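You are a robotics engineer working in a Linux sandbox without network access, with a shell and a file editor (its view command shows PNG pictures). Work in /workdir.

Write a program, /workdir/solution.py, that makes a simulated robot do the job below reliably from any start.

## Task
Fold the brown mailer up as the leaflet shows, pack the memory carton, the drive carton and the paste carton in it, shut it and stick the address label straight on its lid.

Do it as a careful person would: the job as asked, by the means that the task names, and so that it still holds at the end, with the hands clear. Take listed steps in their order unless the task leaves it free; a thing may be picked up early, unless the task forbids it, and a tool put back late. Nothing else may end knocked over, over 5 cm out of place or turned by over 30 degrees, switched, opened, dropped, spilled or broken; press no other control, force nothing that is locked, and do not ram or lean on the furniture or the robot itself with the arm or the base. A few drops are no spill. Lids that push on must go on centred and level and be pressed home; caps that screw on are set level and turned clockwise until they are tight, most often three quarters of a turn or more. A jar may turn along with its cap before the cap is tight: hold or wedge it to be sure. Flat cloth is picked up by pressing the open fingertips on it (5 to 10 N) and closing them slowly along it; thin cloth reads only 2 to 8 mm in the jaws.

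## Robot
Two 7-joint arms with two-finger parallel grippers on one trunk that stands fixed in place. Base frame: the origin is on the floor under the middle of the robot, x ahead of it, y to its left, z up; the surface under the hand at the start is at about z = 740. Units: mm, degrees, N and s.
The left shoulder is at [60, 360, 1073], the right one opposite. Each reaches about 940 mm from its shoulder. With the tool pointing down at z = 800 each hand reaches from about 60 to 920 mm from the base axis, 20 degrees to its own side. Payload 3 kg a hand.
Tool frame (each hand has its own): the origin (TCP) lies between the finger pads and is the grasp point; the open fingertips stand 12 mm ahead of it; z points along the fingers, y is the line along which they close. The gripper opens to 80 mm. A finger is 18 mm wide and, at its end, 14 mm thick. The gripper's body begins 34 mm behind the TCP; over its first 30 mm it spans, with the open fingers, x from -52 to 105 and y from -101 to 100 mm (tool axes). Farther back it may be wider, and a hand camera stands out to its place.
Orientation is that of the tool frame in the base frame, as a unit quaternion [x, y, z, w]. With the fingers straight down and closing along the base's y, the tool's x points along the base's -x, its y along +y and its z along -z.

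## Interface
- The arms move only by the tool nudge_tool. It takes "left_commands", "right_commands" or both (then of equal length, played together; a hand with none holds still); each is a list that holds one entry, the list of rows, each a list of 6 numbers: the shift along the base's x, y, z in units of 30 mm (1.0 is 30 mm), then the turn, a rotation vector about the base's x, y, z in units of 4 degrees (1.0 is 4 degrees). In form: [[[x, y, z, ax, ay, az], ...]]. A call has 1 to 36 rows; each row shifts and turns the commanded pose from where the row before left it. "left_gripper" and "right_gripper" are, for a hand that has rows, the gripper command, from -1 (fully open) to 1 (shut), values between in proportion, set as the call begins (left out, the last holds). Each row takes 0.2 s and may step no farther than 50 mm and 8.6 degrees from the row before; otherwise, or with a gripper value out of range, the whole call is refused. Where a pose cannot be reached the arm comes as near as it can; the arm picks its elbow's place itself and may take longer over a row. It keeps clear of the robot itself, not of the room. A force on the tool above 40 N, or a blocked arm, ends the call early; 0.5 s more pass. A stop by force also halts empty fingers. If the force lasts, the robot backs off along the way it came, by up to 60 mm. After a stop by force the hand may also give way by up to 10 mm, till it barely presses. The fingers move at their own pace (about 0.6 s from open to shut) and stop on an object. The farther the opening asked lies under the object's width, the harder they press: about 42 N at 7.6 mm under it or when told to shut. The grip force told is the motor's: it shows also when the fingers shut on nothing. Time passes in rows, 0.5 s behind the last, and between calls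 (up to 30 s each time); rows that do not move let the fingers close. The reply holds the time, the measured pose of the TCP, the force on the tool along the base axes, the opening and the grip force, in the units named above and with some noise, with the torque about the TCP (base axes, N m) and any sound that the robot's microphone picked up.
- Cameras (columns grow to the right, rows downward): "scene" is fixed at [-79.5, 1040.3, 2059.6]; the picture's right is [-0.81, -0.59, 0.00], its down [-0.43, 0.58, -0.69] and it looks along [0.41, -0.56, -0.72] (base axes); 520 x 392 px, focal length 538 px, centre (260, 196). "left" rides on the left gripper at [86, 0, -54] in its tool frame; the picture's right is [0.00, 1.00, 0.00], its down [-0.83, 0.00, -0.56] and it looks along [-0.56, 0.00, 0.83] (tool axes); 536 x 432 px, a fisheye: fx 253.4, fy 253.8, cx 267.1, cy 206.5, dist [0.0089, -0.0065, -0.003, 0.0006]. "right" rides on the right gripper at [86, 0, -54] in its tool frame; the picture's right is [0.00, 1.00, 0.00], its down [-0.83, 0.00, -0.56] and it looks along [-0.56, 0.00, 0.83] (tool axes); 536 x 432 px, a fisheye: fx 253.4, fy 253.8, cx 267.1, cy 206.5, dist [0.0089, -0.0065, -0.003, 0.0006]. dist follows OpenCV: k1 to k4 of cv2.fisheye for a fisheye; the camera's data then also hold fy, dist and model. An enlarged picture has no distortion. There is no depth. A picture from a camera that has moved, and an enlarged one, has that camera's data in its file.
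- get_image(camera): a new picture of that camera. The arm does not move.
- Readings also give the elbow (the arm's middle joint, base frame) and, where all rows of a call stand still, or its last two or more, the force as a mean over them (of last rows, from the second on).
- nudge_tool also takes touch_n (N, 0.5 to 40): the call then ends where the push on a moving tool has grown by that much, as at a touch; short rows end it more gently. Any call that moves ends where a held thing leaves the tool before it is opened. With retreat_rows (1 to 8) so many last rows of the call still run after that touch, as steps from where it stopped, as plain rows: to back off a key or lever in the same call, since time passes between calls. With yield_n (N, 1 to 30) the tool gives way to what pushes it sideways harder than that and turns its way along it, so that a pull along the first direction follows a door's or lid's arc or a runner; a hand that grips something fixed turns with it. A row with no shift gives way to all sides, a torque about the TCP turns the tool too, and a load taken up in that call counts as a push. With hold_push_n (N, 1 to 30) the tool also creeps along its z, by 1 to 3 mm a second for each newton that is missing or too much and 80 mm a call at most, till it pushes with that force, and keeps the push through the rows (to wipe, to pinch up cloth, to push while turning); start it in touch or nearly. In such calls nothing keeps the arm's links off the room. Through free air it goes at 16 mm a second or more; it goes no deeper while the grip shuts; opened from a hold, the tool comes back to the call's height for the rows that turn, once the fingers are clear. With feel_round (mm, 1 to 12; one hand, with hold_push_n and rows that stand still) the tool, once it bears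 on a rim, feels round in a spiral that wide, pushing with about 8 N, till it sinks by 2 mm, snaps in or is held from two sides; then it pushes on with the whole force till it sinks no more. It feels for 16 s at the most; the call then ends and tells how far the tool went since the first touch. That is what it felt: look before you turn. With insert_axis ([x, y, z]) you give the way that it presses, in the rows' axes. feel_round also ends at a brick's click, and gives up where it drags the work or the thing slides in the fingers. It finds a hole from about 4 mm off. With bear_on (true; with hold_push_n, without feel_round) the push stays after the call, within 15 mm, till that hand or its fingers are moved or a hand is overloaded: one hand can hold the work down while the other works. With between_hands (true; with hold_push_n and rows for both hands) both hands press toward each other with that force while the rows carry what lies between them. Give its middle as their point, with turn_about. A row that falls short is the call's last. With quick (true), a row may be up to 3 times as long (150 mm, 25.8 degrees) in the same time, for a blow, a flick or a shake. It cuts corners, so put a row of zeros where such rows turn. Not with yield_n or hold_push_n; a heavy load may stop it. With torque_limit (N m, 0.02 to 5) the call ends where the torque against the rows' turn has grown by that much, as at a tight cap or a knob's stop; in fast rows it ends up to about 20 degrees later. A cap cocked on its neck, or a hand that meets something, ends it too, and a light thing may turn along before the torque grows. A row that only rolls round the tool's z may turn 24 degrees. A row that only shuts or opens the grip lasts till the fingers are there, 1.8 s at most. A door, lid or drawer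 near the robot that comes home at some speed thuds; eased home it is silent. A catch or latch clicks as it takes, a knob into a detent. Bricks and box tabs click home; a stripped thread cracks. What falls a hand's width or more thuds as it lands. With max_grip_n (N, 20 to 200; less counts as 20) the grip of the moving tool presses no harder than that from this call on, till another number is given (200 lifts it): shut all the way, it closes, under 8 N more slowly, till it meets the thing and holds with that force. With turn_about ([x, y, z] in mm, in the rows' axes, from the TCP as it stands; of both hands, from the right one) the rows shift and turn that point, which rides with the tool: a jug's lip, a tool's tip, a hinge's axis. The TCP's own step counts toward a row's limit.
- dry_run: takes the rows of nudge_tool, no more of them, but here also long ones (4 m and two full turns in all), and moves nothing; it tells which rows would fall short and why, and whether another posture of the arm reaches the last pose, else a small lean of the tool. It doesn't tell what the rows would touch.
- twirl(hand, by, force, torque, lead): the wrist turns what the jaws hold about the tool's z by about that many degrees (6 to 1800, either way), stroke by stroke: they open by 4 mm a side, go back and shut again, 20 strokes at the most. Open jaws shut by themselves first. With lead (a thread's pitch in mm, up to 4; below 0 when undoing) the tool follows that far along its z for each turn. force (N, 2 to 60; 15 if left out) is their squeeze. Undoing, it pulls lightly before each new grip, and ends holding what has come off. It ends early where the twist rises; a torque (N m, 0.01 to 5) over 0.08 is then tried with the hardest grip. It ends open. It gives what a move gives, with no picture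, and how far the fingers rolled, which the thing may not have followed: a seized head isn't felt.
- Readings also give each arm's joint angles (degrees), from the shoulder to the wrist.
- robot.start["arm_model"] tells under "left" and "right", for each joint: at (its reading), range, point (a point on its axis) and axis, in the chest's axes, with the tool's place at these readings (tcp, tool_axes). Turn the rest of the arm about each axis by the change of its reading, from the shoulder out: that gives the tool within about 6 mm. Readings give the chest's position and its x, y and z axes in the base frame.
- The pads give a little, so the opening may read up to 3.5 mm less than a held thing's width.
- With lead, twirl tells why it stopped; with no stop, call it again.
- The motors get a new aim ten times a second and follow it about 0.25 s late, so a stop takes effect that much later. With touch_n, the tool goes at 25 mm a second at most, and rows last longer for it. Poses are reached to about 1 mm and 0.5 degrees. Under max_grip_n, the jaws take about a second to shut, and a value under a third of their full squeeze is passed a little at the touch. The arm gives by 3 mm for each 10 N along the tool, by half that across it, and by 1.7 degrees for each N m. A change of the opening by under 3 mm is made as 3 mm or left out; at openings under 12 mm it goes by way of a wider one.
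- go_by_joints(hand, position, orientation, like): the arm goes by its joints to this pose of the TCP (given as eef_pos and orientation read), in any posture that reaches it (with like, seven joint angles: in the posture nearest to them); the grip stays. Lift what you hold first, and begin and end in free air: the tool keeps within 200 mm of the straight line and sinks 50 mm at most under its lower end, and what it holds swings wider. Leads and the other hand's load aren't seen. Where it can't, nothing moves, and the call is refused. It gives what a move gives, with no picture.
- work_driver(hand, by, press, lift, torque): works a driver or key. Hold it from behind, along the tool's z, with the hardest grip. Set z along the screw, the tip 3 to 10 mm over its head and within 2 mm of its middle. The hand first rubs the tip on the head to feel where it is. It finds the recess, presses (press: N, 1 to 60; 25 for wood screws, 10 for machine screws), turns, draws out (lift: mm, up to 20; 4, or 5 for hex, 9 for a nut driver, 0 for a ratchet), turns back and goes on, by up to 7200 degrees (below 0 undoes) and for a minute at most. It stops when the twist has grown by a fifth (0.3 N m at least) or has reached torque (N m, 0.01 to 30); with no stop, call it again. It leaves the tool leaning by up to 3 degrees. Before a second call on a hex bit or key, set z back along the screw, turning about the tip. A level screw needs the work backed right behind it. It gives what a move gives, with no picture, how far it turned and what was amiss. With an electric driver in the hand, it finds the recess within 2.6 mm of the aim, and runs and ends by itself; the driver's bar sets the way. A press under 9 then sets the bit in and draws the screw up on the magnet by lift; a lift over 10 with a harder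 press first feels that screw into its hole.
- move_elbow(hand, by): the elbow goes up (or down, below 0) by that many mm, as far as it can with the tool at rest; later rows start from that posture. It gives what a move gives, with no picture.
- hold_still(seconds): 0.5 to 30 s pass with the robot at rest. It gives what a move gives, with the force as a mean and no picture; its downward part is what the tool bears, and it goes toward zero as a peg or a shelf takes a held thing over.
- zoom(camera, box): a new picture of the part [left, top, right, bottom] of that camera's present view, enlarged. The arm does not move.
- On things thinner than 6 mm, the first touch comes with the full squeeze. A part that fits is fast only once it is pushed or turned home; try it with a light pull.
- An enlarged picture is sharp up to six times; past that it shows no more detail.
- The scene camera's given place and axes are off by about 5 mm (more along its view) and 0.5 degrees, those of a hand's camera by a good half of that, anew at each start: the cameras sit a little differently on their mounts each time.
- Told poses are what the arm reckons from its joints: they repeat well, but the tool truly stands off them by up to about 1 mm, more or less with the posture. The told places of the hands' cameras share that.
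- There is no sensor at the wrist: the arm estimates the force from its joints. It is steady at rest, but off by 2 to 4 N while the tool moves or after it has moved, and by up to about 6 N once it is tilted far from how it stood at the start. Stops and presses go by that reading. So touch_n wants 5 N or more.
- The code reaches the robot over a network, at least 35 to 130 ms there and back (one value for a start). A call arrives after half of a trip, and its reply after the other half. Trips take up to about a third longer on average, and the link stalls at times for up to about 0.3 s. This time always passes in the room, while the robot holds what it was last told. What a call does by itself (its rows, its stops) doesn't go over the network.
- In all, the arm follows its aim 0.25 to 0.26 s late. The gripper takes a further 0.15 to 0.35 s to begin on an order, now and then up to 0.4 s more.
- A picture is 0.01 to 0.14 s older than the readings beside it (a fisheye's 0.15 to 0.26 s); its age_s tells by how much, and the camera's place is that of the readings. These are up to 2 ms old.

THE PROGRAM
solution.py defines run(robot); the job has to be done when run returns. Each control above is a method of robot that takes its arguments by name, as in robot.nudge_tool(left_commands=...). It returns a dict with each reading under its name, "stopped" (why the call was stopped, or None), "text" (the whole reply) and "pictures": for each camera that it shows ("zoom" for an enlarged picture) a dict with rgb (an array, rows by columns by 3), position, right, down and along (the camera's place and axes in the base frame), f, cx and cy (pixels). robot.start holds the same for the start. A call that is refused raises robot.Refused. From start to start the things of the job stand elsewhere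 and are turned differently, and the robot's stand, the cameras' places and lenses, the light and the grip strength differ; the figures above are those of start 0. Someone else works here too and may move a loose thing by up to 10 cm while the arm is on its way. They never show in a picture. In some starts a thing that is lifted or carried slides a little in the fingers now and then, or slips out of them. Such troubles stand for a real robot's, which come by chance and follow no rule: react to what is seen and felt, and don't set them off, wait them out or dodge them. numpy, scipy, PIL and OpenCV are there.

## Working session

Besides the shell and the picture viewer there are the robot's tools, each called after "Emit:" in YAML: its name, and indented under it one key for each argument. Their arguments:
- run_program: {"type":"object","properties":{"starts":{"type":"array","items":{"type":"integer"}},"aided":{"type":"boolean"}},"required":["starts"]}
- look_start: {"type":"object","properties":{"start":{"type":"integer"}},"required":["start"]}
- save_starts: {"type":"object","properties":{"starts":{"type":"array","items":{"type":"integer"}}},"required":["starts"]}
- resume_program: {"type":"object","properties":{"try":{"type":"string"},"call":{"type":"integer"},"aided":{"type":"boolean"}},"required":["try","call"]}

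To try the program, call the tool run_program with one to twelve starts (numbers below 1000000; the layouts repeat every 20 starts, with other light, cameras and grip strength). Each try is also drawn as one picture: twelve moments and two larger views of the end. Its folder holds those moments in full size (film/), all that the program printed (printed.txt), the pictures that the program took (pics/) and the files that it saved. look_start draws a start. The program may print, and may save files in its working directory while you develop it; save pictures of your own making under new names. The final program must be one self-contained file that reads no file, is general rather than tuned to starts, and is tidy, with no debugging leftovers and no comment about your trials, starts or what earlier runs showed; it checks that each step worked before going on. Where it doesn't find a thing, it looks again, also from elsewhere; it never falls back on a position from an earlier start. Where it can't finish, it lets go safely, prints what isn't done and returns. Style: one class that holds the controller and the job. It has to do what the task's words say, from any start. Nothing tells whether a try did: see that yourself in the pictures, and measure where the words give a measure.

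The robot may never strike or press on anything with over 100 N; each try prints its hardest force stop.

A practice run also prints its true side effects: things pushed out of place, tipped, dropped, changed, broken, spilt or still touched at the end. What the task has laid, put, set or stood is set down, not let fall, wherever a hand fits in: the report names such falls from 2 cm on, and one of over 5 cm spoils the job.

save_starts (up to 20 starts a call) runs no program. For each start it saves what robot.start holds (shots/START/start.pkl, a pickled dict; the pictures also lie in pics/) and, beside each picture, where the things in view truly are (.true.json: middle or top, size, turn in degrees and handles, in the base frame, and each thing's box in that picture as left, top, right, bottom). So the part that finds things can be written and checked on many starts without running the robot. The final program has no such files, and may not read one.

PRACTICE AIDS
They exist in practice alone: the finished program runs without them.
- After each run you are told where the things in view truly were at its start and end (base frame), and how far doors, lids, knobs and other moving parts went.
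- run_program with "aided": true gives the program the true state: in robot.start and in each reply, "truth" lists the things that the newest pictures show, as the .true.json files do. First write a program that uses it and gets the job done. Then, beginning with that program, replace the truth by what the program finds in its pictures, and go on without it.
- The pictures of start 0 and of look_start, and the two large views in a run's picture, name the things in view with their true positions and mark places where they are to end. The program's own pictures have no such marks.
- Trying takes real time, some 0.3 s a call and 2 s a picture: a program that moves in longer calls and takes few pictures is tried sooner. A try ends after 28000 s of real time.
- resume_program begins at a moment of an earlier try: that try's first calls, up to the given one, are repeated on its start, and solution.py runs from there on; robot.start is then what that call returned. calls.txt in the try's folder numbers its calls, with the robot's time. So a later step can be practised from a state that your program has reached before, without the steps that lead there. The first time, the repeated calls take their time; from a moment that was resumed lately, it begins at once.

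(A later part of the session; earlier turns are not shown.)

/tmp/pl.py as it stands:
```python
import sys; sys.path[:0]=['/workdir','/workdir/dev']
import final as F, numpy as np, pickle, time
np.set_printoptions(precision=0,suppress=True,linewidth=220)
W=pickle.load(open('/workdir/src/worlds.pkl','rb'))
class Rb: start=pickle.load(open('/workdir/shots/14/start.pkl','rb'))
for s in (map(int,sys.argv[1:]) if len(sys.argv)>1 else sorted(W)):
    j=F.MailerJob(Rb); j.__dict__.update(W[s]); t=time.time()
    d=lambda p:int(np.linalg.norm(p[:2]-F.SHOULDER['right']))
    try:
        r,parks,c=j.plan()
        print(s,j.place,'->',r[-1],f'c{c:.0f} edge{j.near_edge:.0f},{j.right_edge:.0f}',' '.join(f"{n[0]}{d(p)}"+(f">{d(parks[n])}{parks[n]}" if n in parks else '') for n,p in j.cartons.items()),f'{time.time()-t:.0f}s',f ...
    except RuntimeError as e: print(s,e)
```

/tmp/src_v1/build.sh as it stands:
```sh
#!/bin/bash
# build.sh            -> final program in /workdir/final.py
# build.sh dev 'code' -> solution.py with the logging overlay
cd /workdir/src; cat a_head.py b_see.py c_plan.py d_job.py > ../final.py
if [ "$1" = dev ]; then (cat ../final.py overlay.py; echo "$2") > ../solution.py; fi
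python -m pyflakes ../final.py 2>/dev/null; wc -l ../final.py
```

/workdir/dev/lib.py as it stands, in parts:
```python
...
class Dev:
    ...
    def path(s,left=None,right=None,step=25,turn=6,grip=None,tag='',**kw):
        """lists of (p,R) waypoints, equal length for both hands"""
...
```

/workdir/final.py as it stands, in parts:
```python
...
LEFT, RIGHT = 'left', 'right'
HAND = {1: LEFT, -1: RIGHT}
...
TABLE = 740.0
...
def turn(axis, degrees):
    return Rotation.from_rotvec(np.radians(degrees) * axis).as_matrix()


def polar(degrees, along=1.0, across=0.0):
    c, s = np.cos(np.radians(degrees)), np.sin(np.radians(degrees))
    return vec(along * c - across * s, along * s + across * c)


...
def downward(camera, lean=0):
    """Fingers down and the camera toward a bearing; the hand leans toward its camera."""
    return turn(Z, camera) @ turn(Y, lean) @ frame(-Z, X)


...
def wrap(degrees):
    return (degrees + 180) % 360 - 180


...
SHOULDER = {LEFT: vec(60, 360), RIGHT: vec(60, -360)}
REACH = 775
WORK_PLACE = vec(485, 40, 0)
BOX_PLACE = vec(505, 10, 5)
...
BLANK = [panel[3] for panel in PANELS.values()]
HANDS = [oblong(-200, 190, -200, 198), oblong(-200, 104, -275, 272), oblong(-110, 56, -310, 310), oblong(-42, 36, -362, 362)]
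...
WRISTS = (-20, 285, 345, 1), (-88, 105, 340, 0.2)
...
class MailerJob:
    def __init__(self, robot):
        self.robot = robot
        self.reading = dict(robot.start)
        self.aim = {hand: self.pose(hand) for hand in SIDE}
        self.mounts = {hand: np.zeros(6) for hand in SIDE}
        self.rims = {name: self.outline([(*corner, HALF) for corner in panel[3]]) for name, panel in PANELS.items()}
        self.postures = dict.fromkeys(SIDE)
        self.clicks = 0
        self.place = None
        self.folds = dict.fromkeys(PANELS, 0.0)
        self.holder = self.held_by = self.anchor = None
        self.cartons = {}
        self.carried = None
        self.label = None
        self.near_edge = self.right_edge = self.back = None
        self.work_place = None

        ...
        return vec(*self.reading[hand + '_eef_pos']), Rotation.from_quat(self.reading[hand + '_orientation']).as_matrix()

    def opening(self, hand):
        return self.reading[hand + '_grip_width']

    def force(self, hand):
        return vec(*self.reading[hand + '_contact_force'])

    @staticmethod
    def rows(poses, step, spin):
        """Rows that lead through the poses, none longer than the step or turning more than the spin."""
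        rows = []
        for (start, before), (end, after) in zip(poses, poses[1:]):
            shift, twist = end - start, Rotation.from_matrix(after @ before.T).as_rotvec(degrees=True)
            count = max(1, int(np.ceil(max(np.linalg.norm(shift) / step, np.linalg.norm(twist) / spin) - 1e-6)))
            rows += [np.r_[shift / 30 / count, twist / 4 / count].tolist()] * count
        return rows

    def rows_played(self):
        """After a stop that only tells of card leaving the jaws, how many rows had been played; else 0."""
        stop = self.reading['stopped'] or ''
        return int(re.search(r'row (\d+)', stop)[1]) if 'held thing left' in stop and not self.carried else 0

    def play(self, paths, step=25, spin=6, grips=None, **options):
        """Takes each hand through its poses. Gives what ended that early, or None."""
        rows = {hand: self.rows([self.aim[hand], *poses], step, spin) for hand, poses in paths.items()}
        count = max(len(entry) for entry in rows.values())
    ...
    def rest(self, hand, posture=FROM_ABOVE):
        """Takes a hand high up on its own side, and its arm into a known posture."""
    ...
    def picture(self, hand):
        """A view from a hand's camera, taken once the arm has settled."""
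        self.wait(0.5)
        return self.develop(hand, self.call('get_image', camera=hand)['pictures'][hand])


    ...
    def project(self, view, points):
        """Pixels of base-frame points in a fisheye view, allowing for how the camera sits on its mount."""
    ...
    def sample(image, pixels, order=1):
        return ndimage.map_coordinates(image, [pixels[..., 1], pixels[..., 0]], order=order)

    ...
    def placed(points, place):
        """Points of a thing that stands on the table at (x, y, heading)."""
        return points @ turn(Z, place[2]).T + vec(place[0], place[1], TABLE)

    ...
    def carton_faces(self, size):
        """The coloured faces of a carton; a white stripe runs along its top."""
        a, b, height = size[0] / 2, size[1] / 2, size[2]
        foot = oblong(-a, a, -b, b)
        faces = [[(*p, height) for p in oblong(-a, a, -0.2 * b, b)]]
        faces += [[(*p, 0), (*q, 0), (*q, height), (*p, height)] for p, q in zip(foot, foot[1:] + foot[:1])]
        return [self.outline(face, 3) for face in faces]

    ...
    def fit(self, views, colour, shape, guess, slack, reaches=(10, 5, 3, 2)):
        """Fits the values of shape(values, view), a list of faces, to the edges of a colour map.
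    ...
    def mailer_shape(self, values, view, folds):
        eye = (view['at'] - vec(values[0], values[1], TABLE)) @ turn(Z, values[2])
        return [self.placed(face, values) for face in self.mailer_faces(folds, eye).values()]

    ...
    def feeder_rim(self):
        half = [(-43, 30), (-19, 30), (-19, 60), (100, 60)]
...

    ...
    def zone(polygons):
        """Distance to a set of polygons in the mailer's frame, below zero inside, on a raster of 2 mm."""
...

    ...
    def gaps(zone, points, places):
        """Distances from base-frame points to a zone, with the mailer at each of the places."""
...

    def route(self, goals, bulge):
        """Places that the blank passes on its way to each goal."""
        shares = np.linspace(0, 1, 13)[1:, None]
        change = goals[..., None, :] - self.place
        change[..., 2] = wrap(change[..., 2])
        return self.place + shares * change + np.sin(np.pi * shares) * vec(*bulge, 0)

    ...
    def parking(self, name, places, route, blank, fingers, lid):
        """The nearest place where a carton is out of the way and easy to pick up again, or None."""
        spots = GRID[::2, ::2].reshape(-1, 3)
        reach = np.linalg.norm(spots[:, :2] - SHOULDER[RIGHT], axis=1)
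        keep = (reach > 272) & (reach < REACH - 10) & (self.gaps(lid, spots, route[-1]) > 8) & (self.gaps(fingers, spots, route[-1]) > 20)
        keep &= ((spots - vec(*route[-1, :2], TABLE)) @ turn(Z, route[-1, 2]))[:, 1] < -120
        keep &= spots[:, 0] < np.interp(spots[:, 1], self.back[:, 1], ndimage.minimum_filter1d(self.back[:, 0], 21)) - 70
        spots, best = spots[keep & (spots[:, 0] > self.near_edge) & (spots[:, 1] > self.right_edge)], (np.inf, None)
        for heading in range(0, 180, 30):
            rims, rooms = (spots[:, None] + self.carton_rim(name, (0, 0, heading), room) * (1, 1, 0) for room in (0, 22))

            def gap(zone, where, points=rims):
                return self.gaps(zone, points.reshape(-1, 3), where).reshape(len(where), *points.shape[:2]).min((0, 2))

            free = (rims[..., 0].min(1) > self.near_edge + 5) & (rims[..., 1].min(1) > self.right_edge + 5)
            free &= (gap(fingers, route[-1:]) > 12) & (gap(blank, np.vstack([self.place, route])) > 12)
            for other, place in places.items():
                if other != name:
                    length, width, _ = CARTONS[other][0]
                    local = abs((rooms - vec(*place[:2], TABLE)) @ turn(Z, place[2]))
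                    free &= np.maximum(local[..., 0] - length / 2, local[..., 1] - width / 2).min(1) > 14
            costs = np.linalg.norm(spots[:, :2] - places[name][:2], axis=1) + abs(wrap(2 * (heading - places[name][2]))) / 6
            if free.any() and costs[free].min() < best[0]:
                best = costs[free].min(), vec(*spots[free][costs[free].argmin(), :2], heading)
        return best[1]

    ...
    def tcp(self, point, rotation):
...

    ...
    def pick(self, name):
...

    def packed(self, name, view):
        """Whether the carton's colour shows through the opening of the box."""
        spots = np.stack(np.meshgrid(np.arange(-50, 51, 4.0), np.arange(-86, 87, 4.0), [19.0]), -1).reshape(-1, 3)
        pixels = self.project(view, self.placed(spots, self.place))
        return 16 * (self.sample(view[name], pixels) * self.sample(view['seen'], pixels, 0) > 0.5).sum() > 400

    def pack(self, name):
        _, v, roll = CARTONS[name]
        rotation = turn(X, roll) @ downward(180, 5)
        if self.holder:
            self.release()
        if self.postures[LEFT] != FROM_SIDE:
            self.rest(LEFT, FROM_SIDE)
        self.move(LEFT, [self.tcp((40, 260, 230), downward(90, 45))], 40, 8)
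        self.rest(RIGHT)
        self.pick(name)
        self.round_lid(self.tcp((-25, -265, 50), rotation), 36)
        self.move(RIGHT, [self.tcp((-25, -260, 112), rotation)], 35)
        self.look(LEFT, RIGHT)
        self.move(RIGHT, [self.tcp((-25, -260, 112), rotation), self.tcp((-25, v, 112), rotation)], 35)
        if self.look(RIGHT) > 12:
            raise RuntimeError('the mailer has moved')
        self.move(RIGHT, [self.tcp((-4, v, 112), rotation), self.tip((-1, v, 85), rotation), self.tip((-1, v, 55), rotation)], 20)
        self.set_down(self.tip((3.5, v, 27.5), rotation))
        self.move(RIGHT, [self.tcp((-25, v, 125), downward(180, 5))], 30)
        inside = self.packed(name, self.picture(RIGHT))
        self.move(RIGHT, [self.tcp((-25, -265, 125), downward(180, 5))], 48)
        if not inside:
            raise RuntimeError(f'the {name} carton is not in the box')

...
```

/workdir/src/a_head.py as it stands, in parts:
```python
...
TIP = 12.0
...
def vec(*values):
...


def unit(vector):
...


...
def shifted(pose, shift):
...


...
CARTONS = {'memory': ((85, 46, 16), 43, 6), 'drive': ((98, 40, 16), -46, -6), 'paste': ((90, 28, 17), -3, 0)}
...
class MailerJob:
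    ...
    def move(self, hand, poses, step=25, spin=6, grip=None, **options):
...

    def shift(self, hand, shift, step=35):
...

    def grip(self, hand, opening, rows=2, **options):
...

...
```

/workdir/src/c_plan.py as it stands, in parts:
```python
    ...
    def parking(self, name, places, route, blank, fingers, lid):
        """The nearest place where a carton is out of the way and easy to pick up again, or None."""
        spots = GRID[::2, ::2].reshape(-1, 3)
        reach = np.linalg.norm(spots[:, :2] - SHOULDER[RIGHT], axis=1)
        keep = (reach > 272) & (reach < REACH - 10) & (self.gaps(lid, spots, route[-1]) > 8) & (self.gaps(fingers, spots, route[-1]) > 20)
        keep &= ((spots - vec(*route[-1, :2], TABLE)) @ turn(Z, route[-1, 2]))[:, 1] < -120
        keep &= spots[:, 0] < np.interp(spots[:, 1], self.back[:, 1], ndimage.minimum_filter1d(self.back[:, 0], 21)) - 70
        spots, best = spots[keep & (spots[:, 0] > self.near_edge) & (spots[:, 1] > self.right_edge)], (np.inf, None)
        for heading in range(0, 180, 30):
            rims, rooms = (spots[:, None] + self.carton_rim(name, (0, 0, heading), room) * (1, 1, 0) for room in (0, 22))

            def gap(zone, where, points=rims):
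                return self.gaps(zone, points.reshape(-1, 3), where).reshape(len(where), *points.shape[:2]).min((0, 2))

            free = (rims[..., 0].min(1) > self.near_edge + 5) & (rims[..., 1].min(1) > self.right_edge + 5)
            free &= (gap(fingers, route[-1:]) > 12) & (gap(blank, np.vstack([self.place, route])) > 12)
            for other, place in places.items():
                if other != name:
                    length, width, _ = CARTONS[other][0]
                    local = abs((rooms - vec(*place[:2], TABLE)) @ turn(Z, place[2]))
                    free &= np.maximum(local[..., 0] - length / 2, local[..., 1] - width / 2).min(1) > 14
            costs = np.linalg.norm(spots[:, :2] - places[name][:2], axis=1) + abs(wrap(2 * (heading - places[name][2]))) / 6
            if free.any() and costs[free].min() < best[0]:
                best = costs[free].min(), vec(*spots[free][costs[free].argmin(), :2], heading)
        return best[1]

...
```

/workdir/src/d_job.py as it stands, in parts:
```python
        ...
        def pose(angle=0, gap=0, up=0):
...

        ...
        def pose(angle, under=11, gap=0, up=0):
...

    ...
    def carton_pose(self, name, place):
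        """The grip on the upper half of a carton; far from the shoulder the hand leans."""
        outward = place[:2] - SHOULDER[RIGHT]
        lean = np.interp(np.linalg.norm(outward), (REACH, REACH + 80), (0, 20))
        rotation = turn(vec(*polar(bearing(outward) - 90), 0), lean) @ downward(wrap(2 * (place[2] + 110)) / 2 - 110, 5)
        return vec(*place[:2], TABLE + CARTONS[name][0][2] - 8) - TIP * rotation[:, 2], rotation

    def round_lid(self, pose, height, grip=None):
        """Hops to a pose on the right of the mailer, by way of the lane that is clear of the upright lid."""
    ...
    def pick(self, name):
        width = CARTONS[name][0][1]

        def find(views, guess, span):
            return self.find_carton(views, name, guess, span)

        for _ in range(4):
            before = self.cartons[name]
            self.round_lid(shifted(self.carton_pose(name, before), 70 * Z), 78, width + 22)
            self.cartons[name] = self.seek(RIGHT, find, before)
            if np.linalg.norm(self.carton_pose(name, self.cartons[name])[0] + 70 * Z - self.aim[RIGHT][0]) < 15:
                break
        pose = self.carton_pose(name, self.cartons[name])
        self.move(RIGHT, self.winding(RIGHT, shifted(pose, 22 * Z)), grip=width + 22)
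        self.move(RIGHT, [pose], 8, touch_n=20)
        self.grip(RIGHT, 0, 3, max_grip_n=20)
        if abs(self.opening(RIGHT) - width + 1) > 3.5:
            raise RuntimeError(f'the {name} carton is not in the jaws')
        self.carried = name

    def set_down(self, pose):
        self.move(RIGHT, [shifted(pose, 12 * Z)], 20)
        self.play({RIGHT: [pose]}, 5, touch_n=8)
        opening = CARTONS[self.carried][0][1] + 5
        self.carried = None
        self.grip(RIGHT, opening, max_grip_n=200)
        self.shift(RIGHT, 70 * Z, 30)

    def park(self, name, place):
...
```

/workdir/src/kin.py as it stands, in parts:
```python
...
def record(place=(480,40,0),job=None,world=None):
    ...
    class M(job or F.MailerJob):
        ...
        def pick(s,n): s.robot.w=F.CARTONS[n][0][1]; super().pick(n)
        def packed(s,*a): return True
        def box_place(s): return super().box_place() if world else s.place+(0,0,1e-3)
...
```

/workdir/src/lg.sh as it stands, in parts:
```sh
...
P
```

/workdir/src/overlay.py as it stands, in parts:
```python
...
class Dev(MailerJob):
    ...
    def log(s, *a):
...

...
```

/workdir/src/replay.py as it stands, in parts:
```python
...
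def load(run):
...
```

```bash
cd /workdir; python3 - <<'E'
import re
p='src/c_plan.py'; s=open(p).read()
s=s.replace("""        keep = (reach > 272) & (reach < REACH - 10) &""","""        keep = (reach < REACH - 10) &""")
s=s.replace("""            free = (rims[..., 0].min(1) > self.near_edge + 5) & (rims[..., 1].min(1) > self.right_edge + 5)
""","""            free = (rims[..., 0].min(1) > self.near_edge + 5) & (rims[..., 1].min(1) > self.right_edge + 5)
            free &= self.wrist_room(spots, self.carton_grip(heading)) > NEAR + 3
""")
s=s.replace("""    def route(self""","""    @staticmethod
    def carton_grip(heading, pitch=5):
        return downward(wrap(2 * (heading + 110)) / 2 - 110, pitch)

    @staticmethod
    def wrist_room(spots, rotation):
        \"\"\"How far the right wrist is from its shoulder, with the fingertips on the table at the spots.\"\"\"
        wrist = -WRIST * rotation[:, 2]
        return np.hypot(np.linalg.norm(spots[..., :2] + wrist[:2] - SHOULDER[RIGHT], axis=-1), SHOULDER_HEIGHT - TABLE - 8 - wrist[2])

    def route(self""")
open(p,'w').write(s)
p='src/a_head.py'; s=open(p).read()
s=s.replace("REACH = 775\n","SHOULDER_HEIGHT = 1073\nWRIST = 219\nNEAR, REACH = 330, 775\n")
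open(p,'w').write(s)
E
src/build.sh; python3 /tmp/pl.py 1 3 5 10 13 18 0 8 9 12 14 15; python3 - <<'E'
import sys; sys.path[:0]=['/workdir']
import final as F, pickle, numpy as np
W=pickle.load(open('/workdir/src/worlds.pkl','rb'))
for s in sorted(W):
    for n,p in W[s]['cartons'].items():
        r=[int(F.MailerJob.wrist_room(p,F.MailerJob.carton_grip(p[2],k))) for k in (5,-10,-25,15)]
        if r[0]<365: print(s,n,np.round(p),r)
E
```

```text
1604 ../final.py
1 [388. 141.  -3.] -> [450.  30.   5.] c4 edge261,-262 m334>322[ 320. -170.  120.] d622 p544>526[ 570. -230.    0.] 4s
3 [384.  80. -30.] -> [410.  10.   0.] c36 edge261,-309 m398>429[ 480. -270.    0.] d526>545[ 590. -230.   30.] p631 5s
5 [457.   0.  23.] -> [410.  10.   0.] c28 edge260,-311 m281 d381>437[ 490. -280.    0.] p663 5s
10 [411.  53.  18.] -> [440.  40.   0.] c3 edge311,-313 m334>326[ 350. -210.   90.] d648 p532 4s
13 [569. -69. 130.] -> [480. -30.  -5.] c4 edge310,-360 m434>327[ 380. -290.  120.] d694 p556 4s
18 [386. 242.   2.] -> [400. 100.  -5.] c26 edge261,-208 m382>332[ 290. -120.   90.] d553>523[ 530. -130.  120.] p657>429[ 450. -180.    0.] 4s
0 [460. 103.   4.] -> [480.  10.  -0.] c3 edge310,-259 m489>340[ 370. -220.    0.] d616 p662>730[ 760. -150.  150.] 4s
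8 [ 343. -110.   -1.] -> [ 420. -100.   -0.] c14 edge262,-410 m368>629[ 680. -250.   90.] d486>500[ 560. -330.   90.] p608 6s
9 [430. 127.  28.] -> [420.  60.  -5.] c11 edge325,-261 m362>572[ 610. -200.  150.] d477>452[ 490. -220.    0.] p662>650[ 660. -110.   60.] 6s
12 [427. 105.   1.] -> [430.  30.   0.] c5 edge325,-262 m733 d557>540[ 570. -180.    0.] p366>638[ 670. -170.   90.] 5s
14 [451.  36.   8.] -> [480. -30.   0.] c2 edge359,-309 m750 d438>347[ 390. -250.   90.] p602 5s
15 [480.  71.  -2.] -> [470.  20.   0.] c3 edge317,-306 m400>347[ 390. -250.  120.] d589 p629>695[ 750. -270.    0.] 5s
1 memory [ 340. -177.   81.] [339, 377, 421, 320]
2 memory [ 393. -291.  100.] [356, 360, 377, 361]
5 memory [ 294. -203.  -75.] [296, 315, 347, 291]
10 memory [ 357. -206.  -11.] [337, 381, 430, 313]
11 memory [ 383. -213.   17.] [352, 407, 464, 319]
17 memory [ 367. -293.  -93.] [327, 343, 371, 324]
```

```bash
cd /workdir; cat > /tmp/cb2.py <<'E'
import sys; sys.path[:0]=['/workdir','/workdir/dev']
import final as F, numpy as np, pickle
from final import *
np.set_printoptions(precision=0,suppress=True,linewidth=220)
W=pickle.load(open('/workdir/src/worlds.pkl','rb'))
class Rb: start=pickle.load(open('/workdir/shots/14/start.pkl','rb'))
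for s,gs in ((3,[(410,-30,0),(410,10,0),(420,0,5)]),(5,[(410,-20,0),(410,10,0),(410,-10,0)]),(18,[(400,100,-5),(400,90,-5)]),(8,[(420,-100,0),(400,-90,5)])):
    j=F.MailerJob(Rb); j.__dict__.update(W[s]); hands=j.zone(BLANK+HANDS); g=np.array(gs,float)
    print(s,'label',j.label,j.cartons)
    print('  feeder',j.gaps(hands,j.feeder_rim(),g).min(1),'back',j.gaps(hands,j.back,g).min(1),'wrists',[np.linalg.norm(g[:,:2]+polar(g[:,2],u,side*v).T-SHOULDER[h],axis=1) for side,h in HAND.items() for u,v,_,_ in WRISTS])
E
python3 /tmp/cb2.py; grep -h -E 'STOP|SHORT|FAIL' runs/076_start158/log.txt | cut -c1-200; src/lg.sh 076_start158 155 161 x J
```

```text
3 label [486. 379. -27.] {'memory': array([ 407., -164.,   24.]), 'drive': array([ 553., -175.,   10.]), 'paste': array([ 673., -207.,  113.])}
  feeder [ 2. -6. 13.] back [20. 20.  4.] wrists [array([346., 336., 325.]), array([387., 359., 372.]), array([333., 341., 372.]), array([345., 373., 375.])]
5 label [501. 359.  15.] {'memory': array([ 294., -203.,  -75.]), 'drive': array([ 432., -277., -191.]), 'paste': array([ 680., -125.,  -44.])}
  feeder [15. -2. 12.] back [-2. -2. -2.] wrists [array([343., 336., 341.]), array([380., 359., 373.]), array([335., 341., 336.]), array([352., 373., 359.])]
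18 label [628. 456. -20.] {'memory': array([ 349., -110.,  169.]), 'drive': array([518., -49., -63.]), 'paste': array([612.,  -3., -55.])}
  feeder [77. 83.] back [-2. -2.] wrists [array([346., 345.]), array([300., 305.]), array([345., 340.]), array([437., 429.])]
8 label [512. 259.   2.] {'memory': array([ 428., -340., -124.]), 'drive': array([ 545., -326.,  -31.]), 'paste': array([ 668., -339., -167.])}
  feeder [14. 17.] back [24. 46.] wrists [array([382., 340.]), array([447., 429.]), array([341., 345.]), array([313., 305.])]
[31] t63 ** STOP set_down row 3 (right hand): the arm was blocked (arm near the robot's bo
[31] t63 ** FAIL move the memory carton aside stopped in row 3 (right hand): the arm was blocked (arm near the robot's body); the commanded pose is now the measured one
[160] t262 ** STOP take_front row 2 (left hand): the arm was blocked (arm near the robot's bod
[160] t262 ** FAIL fold the right front ear stopped in row 2 (left hand): the arm was blocked (arm near the robot's body); the commanded pose is now the measured one
[568] t928 ** FAIL shut the lid the tuck flap is not in the box
[590] t969 ** FAIL shut the lid the tuck flap is not in the jaws
[592] t972 ** SHORT recover/let_go left hand out of reach, approached as far as the arm can: ro
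[595] t976 ** SHORT let_go/rest left hand out of reach, approached as far as the arm can: ro
[612] t1012 ** FAIL shut the lid the tuck flap is not in the jaws
[614] t1014 ** SHORT _run_code/let_go left hand out of reach, approached as far as the arm can: ro
155 rest l(98,272,301) (-1,1,-1) w50 j-129,20,132,137,-17,58,-81   
156 swing l(119,280,309) (-0,1,0) w50 j-86,71,109,128,-64,93,-44   
157 hop l(-65,64,126) (-0,-0,0) w44 j-86,22,101,170,-45,10,-37   
159 LOOK ('left',) [0.98, 0.98] moved 1.4 err [0.4 0.4 0.2]
160 take_fron l(-66,63,123) (0,1,-1) w44 j-84,21,99,170,-44,10,-37   
160 ** STOP take_front row 2 (left hand): the arm was blocked (arm near the robot's bod
160 ** FAIL fold the right front ear stopped in row 2 (left hand): the arm was blocked (arm ne
161 let_go l(-66,64,123) (0,0,-0) w70 j-84,21,99,170,-44,10,-37   
```

```bash
cd /workdir; src/lg.sh 076_start158 161 192 x J | grep -E ' l\(|\*\*|==' | cut -c1-90; python3 - <<'E'
import re,glob
# smallest margin of j4 per function over the 076 runs
import collections
worst=collections.defaultdict(list)
for d in sorted(glob.glob('/workdir/runs/076*')):
    seen={}
    for l in open(d+'/log.txt'):
        m=re.match(r'\[(\d+)\] t\d+ (\S+) ',l)
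        if not m: continue
        for h,j in re.findall(r'([lr])\(\S+\) F\S+ w\d+ j(\S+)',l):
            q=list(map(float,j.split(',')))
            if q[3]>160:
                k=(h,m[2].split('/')[-2] if m[2].split('/')[-1] in('hop','grip','push','swing') and '/' in m[2] else m[2].split('/')[-1]); seen[k]=max(seen.get(k,0),q[3])
    print(d[-3:],' '.join(f'{h}:{k}{v:.0f}' for (h,k),v in seen.items()))
E
```

```text
161 let_go l(-66,64,123) (0,0,-0) w70 j-84,21,99,170,-44,10,-37   
162 let_go l(-72,84,201) (-1,-1,-0) w70 j-107,46,120,171,-46,37,-37   
165 rest l(54,214,300) (-0,-1,-0) w70 j-107,54,115,146,-39,61,-58   
166 swing l(118,279,309) (0,0,0) w70 j-86,71,109,128,-64,93,-44   
169 hop l(59,254,230) (0,1,0) w70 j-92,76,104,143,-71,87,-43   
176 hop l(-65,66,126) (2,1,-1) w44 j-85,23,99,170,-47,12,-36   
179 take_fron l(-60,65,59) (-1,1,-1) w44 j-19,16,39,168,-26,-9,-52   
180 grip l(-60,65,58) (-1,1,-2) w3 j-18,16,38,168,-25,-9,-52   
192 ===== fold the left back ear
140 r:set_down167 r:round_lid170 r:pick164 r:pack164
141 r:round_lid170 r:pick162 r:pack161
143 r:park165 r:set_down171 r:let_go174 r:rest174 r:away165 r:round_lid174 r:pick174 l:raise_front170 l:loosen167 l:bend168 l:away168 l:fold_wall166
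145 r:round_lid174 r:let_go174 r:pick171 r:park172 r:set_down167
148 r:view_from162 r:hover170 r:take_front167 r:clamp167 r:release167 r:fold_front_ear170 r:away169 l:pack161
149 r:set_down168 l:away168 l:release162 r:round_lid170 r:pick164 r:pack165
151 
152 
153 
158 r:set_down170 r:let_go170 r:round_lid172 r:pick165 r:park165 l:hover170 l:fold_front_ear171 l:away171 l:take_front170 l:let_go171 l:clamp168 l:release168 r:pack169
```

```bash
cd /workdir; python3 - <<'E'
p='src/c_plan.py'; s=open(p).read()
a=s.index("    @staticmethod\n    def carton_grip"); b=s.index("    def route(self")
s=s[:a]+'''    @staticmethod
    def carton_grip(heading):
        return downward(wrap(2 * (heading + 110)) / 2 - 110, 5)

'''+s[b:]
s=s.replace("""            free &= self.wrist_room(spots, self.carton_grip(heading)) > NEAR + 3
""","""            cramp = NEAR - np.linalg.norm((spots - WRIST * self.carton_grip(heading)[:, 2])[:, :2] - SHOULDER[RIGHT], axis=1)
            free &= cramp < 68
""")
s=s.replace("""            costs = np.linalg.norm(spots[:, :2] - places[name][:2], axis=1) + abs(wrap(2 * (heading - places[name][2]))) / 6
""","""            costs = np.linalg.norm(spots[:, :2] - places[name][:2], axis=1) + abs(wrap(2 * (heading - places[name][2]))) / 6
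            costs += 4 * np.maximum(cramp, 0)
""")
open(p,'w').write(s)
p='src/a_head.py'; s=open(p).read()
s=s.replace("SHOULDER_HEIGHT = 1073\nWRIST = 219\nNEAR, REACH = 330, 775\n","WRIST = 207\nNEAR, REACH = 340, 775\n")
open(p,'w').write(s)
p='src/d_job.py'; s=open(p).read()
s=s.replace("""@ downward(wrap(2 * (place[2] + 110)) / 2 - 110, 5)
        return vec(*place[:2], TABLE + CARTONS[name][0][2] - 8) - TIP * rotation[:, 2], rotation
""","""@ self.carton_grip(place[2])
        return vec(*place[:2], TABLE + CARTONS[name][0][2] - 8) - TIP * rotation[:, 2], rotation

    @staticmethod
    def above(pose):
        \"\"\"Above a grip, and farther out if the right wrist would come too near its shoulder there.\"\"\"
        outward = (pose[0] - WRIST * pose[1][:, 2])[:2] - SHOULDER[RIGHT]
        return shifted(pose, vec(*unit(outward) * max(NEAR - np.linalg.norm(outward), 0), 70))
""")
s=s.replace("self.round_lid(shifted(self.carton_pose(name, before), 70 * Z), 78, width + 22)","self.round_lid(self.above(self.carton_pose(name, before)), 78, width + 22)")
s=s.replace("if np.linalg.norm(self.carton_pose(name, self.cartons[name])[0] + 70 * Z - self.aim[RIGHT][0]) < 15:","if np.linalg.norm(self.above(self.carton_pose(name, self.cartons[name]))[0] - self.aim[RIGHT][0]) < 15:")
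s=s.replace("""        self.grip(RIGHT, opening, max_grip_n=200)
        self.shift(RIGHT, 70 * Z, 30)
""","""        self.grip(RIGHT, opening, max_grip_n=200)
        self.move(RIGHT, [shifted(self.aim[RIGHT], 20 * Z), self.above(self.aim[RIGHT])], 30)
""")
open(p,'w').write(s)
E
src/build.sh; python3 /tmp/pl.py 1 3 5 10 13 18 0 14 15; src/lg.sh 076_start152 384 400 x; grep -E 'HELD|CARTON' runs/076_start152/log.txt | sed -n '/^\[3[89]/p' | cut -c1-330
```

```text
1605 ../final.py
1 [388. 141.  -3.] -> [450.  30.   5.] c4 edge261,-262 m334>331[ 350. -200.  120.] d622 p544>526[ 570. -230.    0.] 5s
3 [384.  80. -30.] -> [410. -30.   0.] c25 edge261,-309 m398>498[ 550. -270.    0.] d526>273[ 310. -250.  120.] p631 5s
5 [457.   0.  23.] -> [410. -20.   0.] c16 edge260,-311 m281>496[ 550. -280.    0.] d381>605[ 660. -280.    0.] p663>275[ 320. -270.  150.] 5s
10 [411.  53.  18.] -> [440.  40.   0.] c3 edge311,-313 m334>328[ 370. -250.  150.] d648 p532 4s
13 [569. -69. 130.] -> [480. -30.  -5.] c4 edge310,-360 m434>327[ 380. -290.  150.] d694 p556 5s
18 [386. 242.   2.] -> [400. 100.  -5.] c26 edge261,-208 m382>332[ 290. -120.   90.] d553>523[ 530. -130.  120.] p657>429[ 450. -180.    0.] 4s
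0 [460. 103.   4.] -> [480.  10.  -0.] c3 edge310,-259 m489>353[ 380. -210.   90.] d616 p662>730[ 760. -150.  150.] 4s
14 [451.  36.   8.] -> [480. -30.   0.] c2 edge359,-309 m750 d438>347[ 390. -250.   90.] p602 4s
15 [480.  71.  -2.] -> [470.  20.   0.] c3 edge317,-306 m400>347[ 390. -250.  120.] d589 p629>695[ 750. -270.    0.] 4s
384 hop r(-26.0,-265.3,50.9) (1,-0,-4) w39   
385 pack r(-25.8,-260.7,113.6) (-0,-1,-3) w39   
389 LOOK ('left', 'right') [0.94, 0.94] moved 5.0 err [-0.   1.8 -0.8]
390 pack r(-24.8,-46.3,112.9) (1,1,-2) w39   
392 LOOK ('right',) [0.87, 0.87] moved 3.2 err [ 0.  -0.2  0. ]
393 pack r(-2.0,-44.3,98.3) (-3,1,-5) w0   
393 ** STOP pack row 3 (right hand): the held thing left the tool; the commanded 
393 ** FAIL pack the drive carton stopped in row 3 (right hand): the held thing left the tool;
394 let_go l(42.2,257.9,229.5) (-1,-2,2) w70   
395 let_go l(42.0,314.6,285.5) (-0,-3,1) w70   
396 let_go r(-2.1,-44.3,98.3) (-2,1,-3) w26   
397 let_go r(-9.7,-36.4,177.1) (1,-1,-4) w26   
398 rest l(62.6,295.5,302.5) (-0,-2,1) w70   
399 swing l(72.5,287.6,310.7) (-2,-3,-0) w70   
400 rest r(36.1,-301.0,300.0) (-2,0,-4) w26   
```

```bash
cd /workdir; ls runs/076_start152 | grep -v -E '^v[0-9]|state'; tail -5 runs/076_start152/printed.txt; sed -n '372,396p' runs/076_start152/calls.txt | cut -c1-150; python3 - <<'E'
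import sys; sys.path.insert(0,'/workdir/src')
from replay import *
d,M,j,view=load('076_start152')
for m in M:
    if 380<m['n']<415:
        t=m['truth'].get('drive carton'); b=m['truth']['brown mailer']
        print(m['n'],m['hand'],'drive carton' in m['now'],t['centre'],t['yaw'],t['tilt'],b['centre'],b['yaw'])
E
```

```text
calls.txt
film
film.png
log.txt
meta.pkl
pics
printed.txt
solution.py
479 calls, 7 notes
372 587.5 s nudge_tool
373 590.2 s nudge_tool
374 593.2 s go_by_joints
375 596.9 s nudge_tool
376 597.9 s nudge_tool
377 598.9 s hold_still
378 599.0 s get_image
379 600.3 s nudge_tool
380 601.7 s nudge_tool
381 603.3 s nudge_tool
382 604.1 s nudge_tool
383 605.0 s nudge_tool
384 606.4 s nudge_tool
385 607.4 s nudge_tool
386 608.5 s hold_still
387 608.5 s get_image
388 609.8 s hold_still
389 609.8 s get_image
390 612.4 s nudge_tool
391 613.4 s hold_still
392 613.5 s get_image
393 615.1 s nudge_tool
394 616.7 s nudge_tool
395 618.1 s nudge_tool
396 619.7 s nudge_tool
387 left True [452.0, -193.0, 840.0] 0.0 6 [473.0, 72.0, 741.0] -89.0
389 right True [452.0, -193.0, 840.0] 0.0 6 [473.0, 72.0, 741.0] -89.0
392 right True [449.0, 26.0, 840.0] 0.0 6 [473.0, 72.0, 741.0] -89.0
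405 left True [474.0, 20.0, 751.0] 1.0 0 [473.0, 72.0, 741.0] -89.0
407 right True [474.0, 20.0, 751.0] 1.0 0 [473.0, 72.0, 741.0] -89.0
```

```bash
cd /workdir; cat > /tmp/ch.py <<'E'
import sys; sys.path.insert(0,'/workdir/src')
from replay import *
from final import *
import glob
np.set_printoptions(precision=1)
for r in sorted(glob.glob('/workdir/runs/076*')):
    d,M,j,view=load(r.split('/')[-1]); out=[]
    for m in M:
        if 'pack' in m['by'] and m['hand']=='right' and m['reading']['right_grip_width']<47 and 'look' in m['by']:
            j.reading.update(m['reading']); p,R=j.pose('right')
            n=min(CARTONS,key=lambda n:np.linalg.norm(m['truth'][n+' carton']['centre']-p)); t=m['truth'][n+' carton']
            if np.linalg.norm(t['centre']-p)>40: continue
            rel=(t['centre']-p)@R
            v=view(m); faces=j.carton_faces(CARTONS[n][0]); h=CARTONS[n][0][2]
            base=j.carton_grip(180)
            best=None
            for flip in (0,180):
                def shape(val,view):
                    Q=R@turn(Y,val[2])@downward(flip,0).T@turn(Z,0)
                    return [((f-(0,0,h-8))@(downward(flip,5)))@turn(Y,val[2]).T@R.T+p+R@vec(val[0],0,TIP+val[1]) for f in faces]
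                val,ag,sd=j.fit([v],n,shape,(0,0,0),(8,4,10))
                if best is None or ag>best[1]: best=val,ag,sd
            out.append(f"{n[0]}{m['n']} {rel[[0,2]]} t{t['tilt']} fit{best[0]} {best[1]:.2f}")
    print(r[-3:],' | '.join(out[1::2]))
E
python3 /tmp/ch.py
```

```text
140 m369 [ 0.8 12.7] t6 fit[ 2.6 -2.3  1.6] 0.47 | d399 [-0.5 11. ] t6 fit[-2.9  4.4  1.5] 0.32 | p427 [ 0.  13.3] t0 fit[-2.9  2.9 -2.7] 0.33
141 m358 [ 1.2 12. ] t6 fit[ 1.2 -2.1 -2.2] 0.64 | d388 [ 0.9 13.8] t6 fit[ 1.2 -1.7 -3.2] 0.51 | p416 [-1.1 12.5] t0 fit[ 1.  -4.7 -1.3] 0.61
143 
145 
148 m405 [ 1.3 16.3] t6 fit[ 0.   3.6 -0.3] 0.60 | d433 [-0.4 12.3] t6 fit[-0.8  0.4  0.7] 0.58 | p461 [-0.5 15.7] t0 fit[0.4 1.  0.6] 0.42
149 m392 [ 0.7 12.1] t6 fit[ 1.8 -1.   1.3] 0.40 | d420 [-1.3 10.9] t6 fit[-1.  -0.9 -0.5] 0.46 | p450 [-0.5 13.4] t0 fit[ 1.6 -3.1 -1.2] 0.65
151 m370 [ 0.  12.4] t6 fit[-2.9  2.5 -2.3] 0.45 | d399 [ 0.3 10.8] t6 fit[-2.7  3.5  0.3] 0.32 | p430 [ 0.7 13.4] t0 fit[-1.5  8.6  6.7] 0.23
152 m362 [ 1.3 12.6] t6 fit[-0.2 -0.8 -2.4] 0.55 | d392 [ 0.1 13. ] t6 fit[-1.3 -0.2 -2.4] 0.50
153 m356 [-0.9 11.7] t6 fit[-1.8 -0.2  0.3] 0.48 | d387 [ 0.7 16.4] t6 fit[1.6 1.9 0.7] 0.40 | p417 [-2.7 12.4] t0 fit[-3.2  0.7  0.6] 0.38
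158 m423 [ 2.6 17.8] t6 fit[ 0.7  6.1 -1.2] 0.51 | d454 [-0.3 12.4] t6 fit[-1.1 -1.1 -1.7] 0.58 | p483 [-0.3 12.3] t0 fit[-1.5 -1.3 -0.7] 0.56
```

```bash
cd /workdir; python3 - <<'E'
p='src/d_job.py'; s=open(p).read()
a=s.index("    def packed(self, name, view):"); b=s.index("    def pack(self, name):")
s=s[:a]+'''    def in_box(self, name):
        """Looks down into the box for the carton's colour, and takes the hand back to the lane."""
        self.move(RIGHT, [self.tcp((-25, CARTONS[name][1], 125), downward(180, 5))], 30)
        view = self.picture(RIGHT)
        self.move(RIGHT, [self.tcp((-25, -265, 125), downward(180, 5))], 48)
        spots = np.stack(np.meshgrid(np.arange(-50, 51, 4.0), np.arange(-86, 87, 4.0), [19.0]), -1).reshape(-1, 3)
        pixels = self.project(view, self.placed(spots, self.place))
        return 16 * (self.sample(view[name], pixels) * self.sample(view['seen'], pixels, 0) > 0.5).sum() > 400

'''+s[b:]
s=s.replace("""        self.rest(RIGHT)
        self.pick(name)
        self.round_lid(self.tcp((-25, -265, 50), rotation), 36)
""","""        self.rest(RIGHT)
        if self.packing == name:
            self.round_lid(self.tcp((-25, -265, 125), downward(180, 5)), 113)
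            if self.in_box(name):
                return
        self.pick(name)
        self.packing = name
        self.round_lid(self.tcp((-25, -265, 50), rotation), 36)
""")
s=s.replace("""        self.move(RIGHT, [self.tcp((-25, v, 125), downward(180, 5))], 30)
        inside = self.packed(name, self.picture(RIGHT))
        self.move(RIGHT, [self.tcp((-25, -265, 125), downward(180, 5))], 48)
        if not inside:
""","""        if not self.in_box(name):
""")
open(p,'w').write(s)
p='src/a_head.py'; s=open(p).read()
s=s.replace("        self.carried = None\n","        self.carried = self.packing = None\n")
open(p,'w').write(s)
p='src/kin.py'; s=open(p).read()
s=s.replace("def packed(s,*a): return True","def in_box(s,n): s.move('right',[s.tcp((-25,v,125),F.downward(180,5)) for v in (F.CARTONS[n][1],-265)],40); return True")
open(p,'w').write(s)
E
src/build.sh
cat > /tmp/pe.py <<'E'
import sys; sys.path.insert(0,'/workdir/src')
from replay import *
from final import *
import glob
np.set_printoptions(precision=1)
TRUE = {'front': 'front wall', 'back': 'back wall', 'lid': 'lid', 'tuck': 'tuck flap'}
for _n in HAND.values():
    TRUE.update({f'{_n} front ear': f'{_n} front ear', f'{_n} back ear': f'{_n} back ear', f'{_n} wing': f'{_n} lid wing',
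                 f'{_n} outer': f'{_n} outer wall', f'{_n} top': f'{_n} wall top', f'{_n} inner': f'{_n} inner wall'})
ims=[]
for r,n in (('076_start158',349),('076_start158',401),('076_start148',433),('076_start140',283)):
    d,M,j,view=load(r); m=[m for m in M if m['n']==n][0]; v=view(m); t=m['truth']['brown mailer']; tp=vec(*t['centre'][:2],wrap(t['yaw']+90))
    print(r,n,m['hand'],'prior err',m['place']-tp,{k:(round(j.folds[k]),round(m['truth'][TRUE[k]]['now'])) for k in TRUE if abs(j.folds[k]-m['truth'][TRUE[k]]['now'])>3})
    im=np.array(Image.open(f'{d}/v{n:03d}.png').convert('RGB')); im=cv2.resize(im,None,fx=2,fy=2,interpolation=cv2.INTER_CUBIC)
    for f in j.mailer_shape(tp,v,j.folds): cv2.polylines(im,[np.round((j.project(v,f)+.25)*2*8).astype(np.int32)],True,(255,0,0),1,cv2.LINE_AA,3)
    ims.append(im[0:720,150:930])
Image.fromarray(np.vstack([np.hstack(ims[:2]),np.hstack(ims[2:])])).save('/tmp/o.png')
E
python3 /tmp/pe.py
```

```text
1610 ../final.py
076_start158 349 left prior err [ 4.6 -2.7  0.7] {'back': (89, 86), 'lid': (2, 6), 'left outer': (85, 90)}
076_start158 401 right prior err [-3.8  0.9 -0. ] {'left outer': (85, 90), 'right wing': (2, -6)}
076_start148 433 right prior err [-0.2  3.3 -0.1] {'left outer': (95, 90), 'left top': (90, 87), 'right wing': (2, -6), 'right outer': (83, 90)}
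076_start140 283 left prior err [ 3.7 -0.6 -0.3] {'left top': (90, 79), 'left inner': (90, 100)}
```

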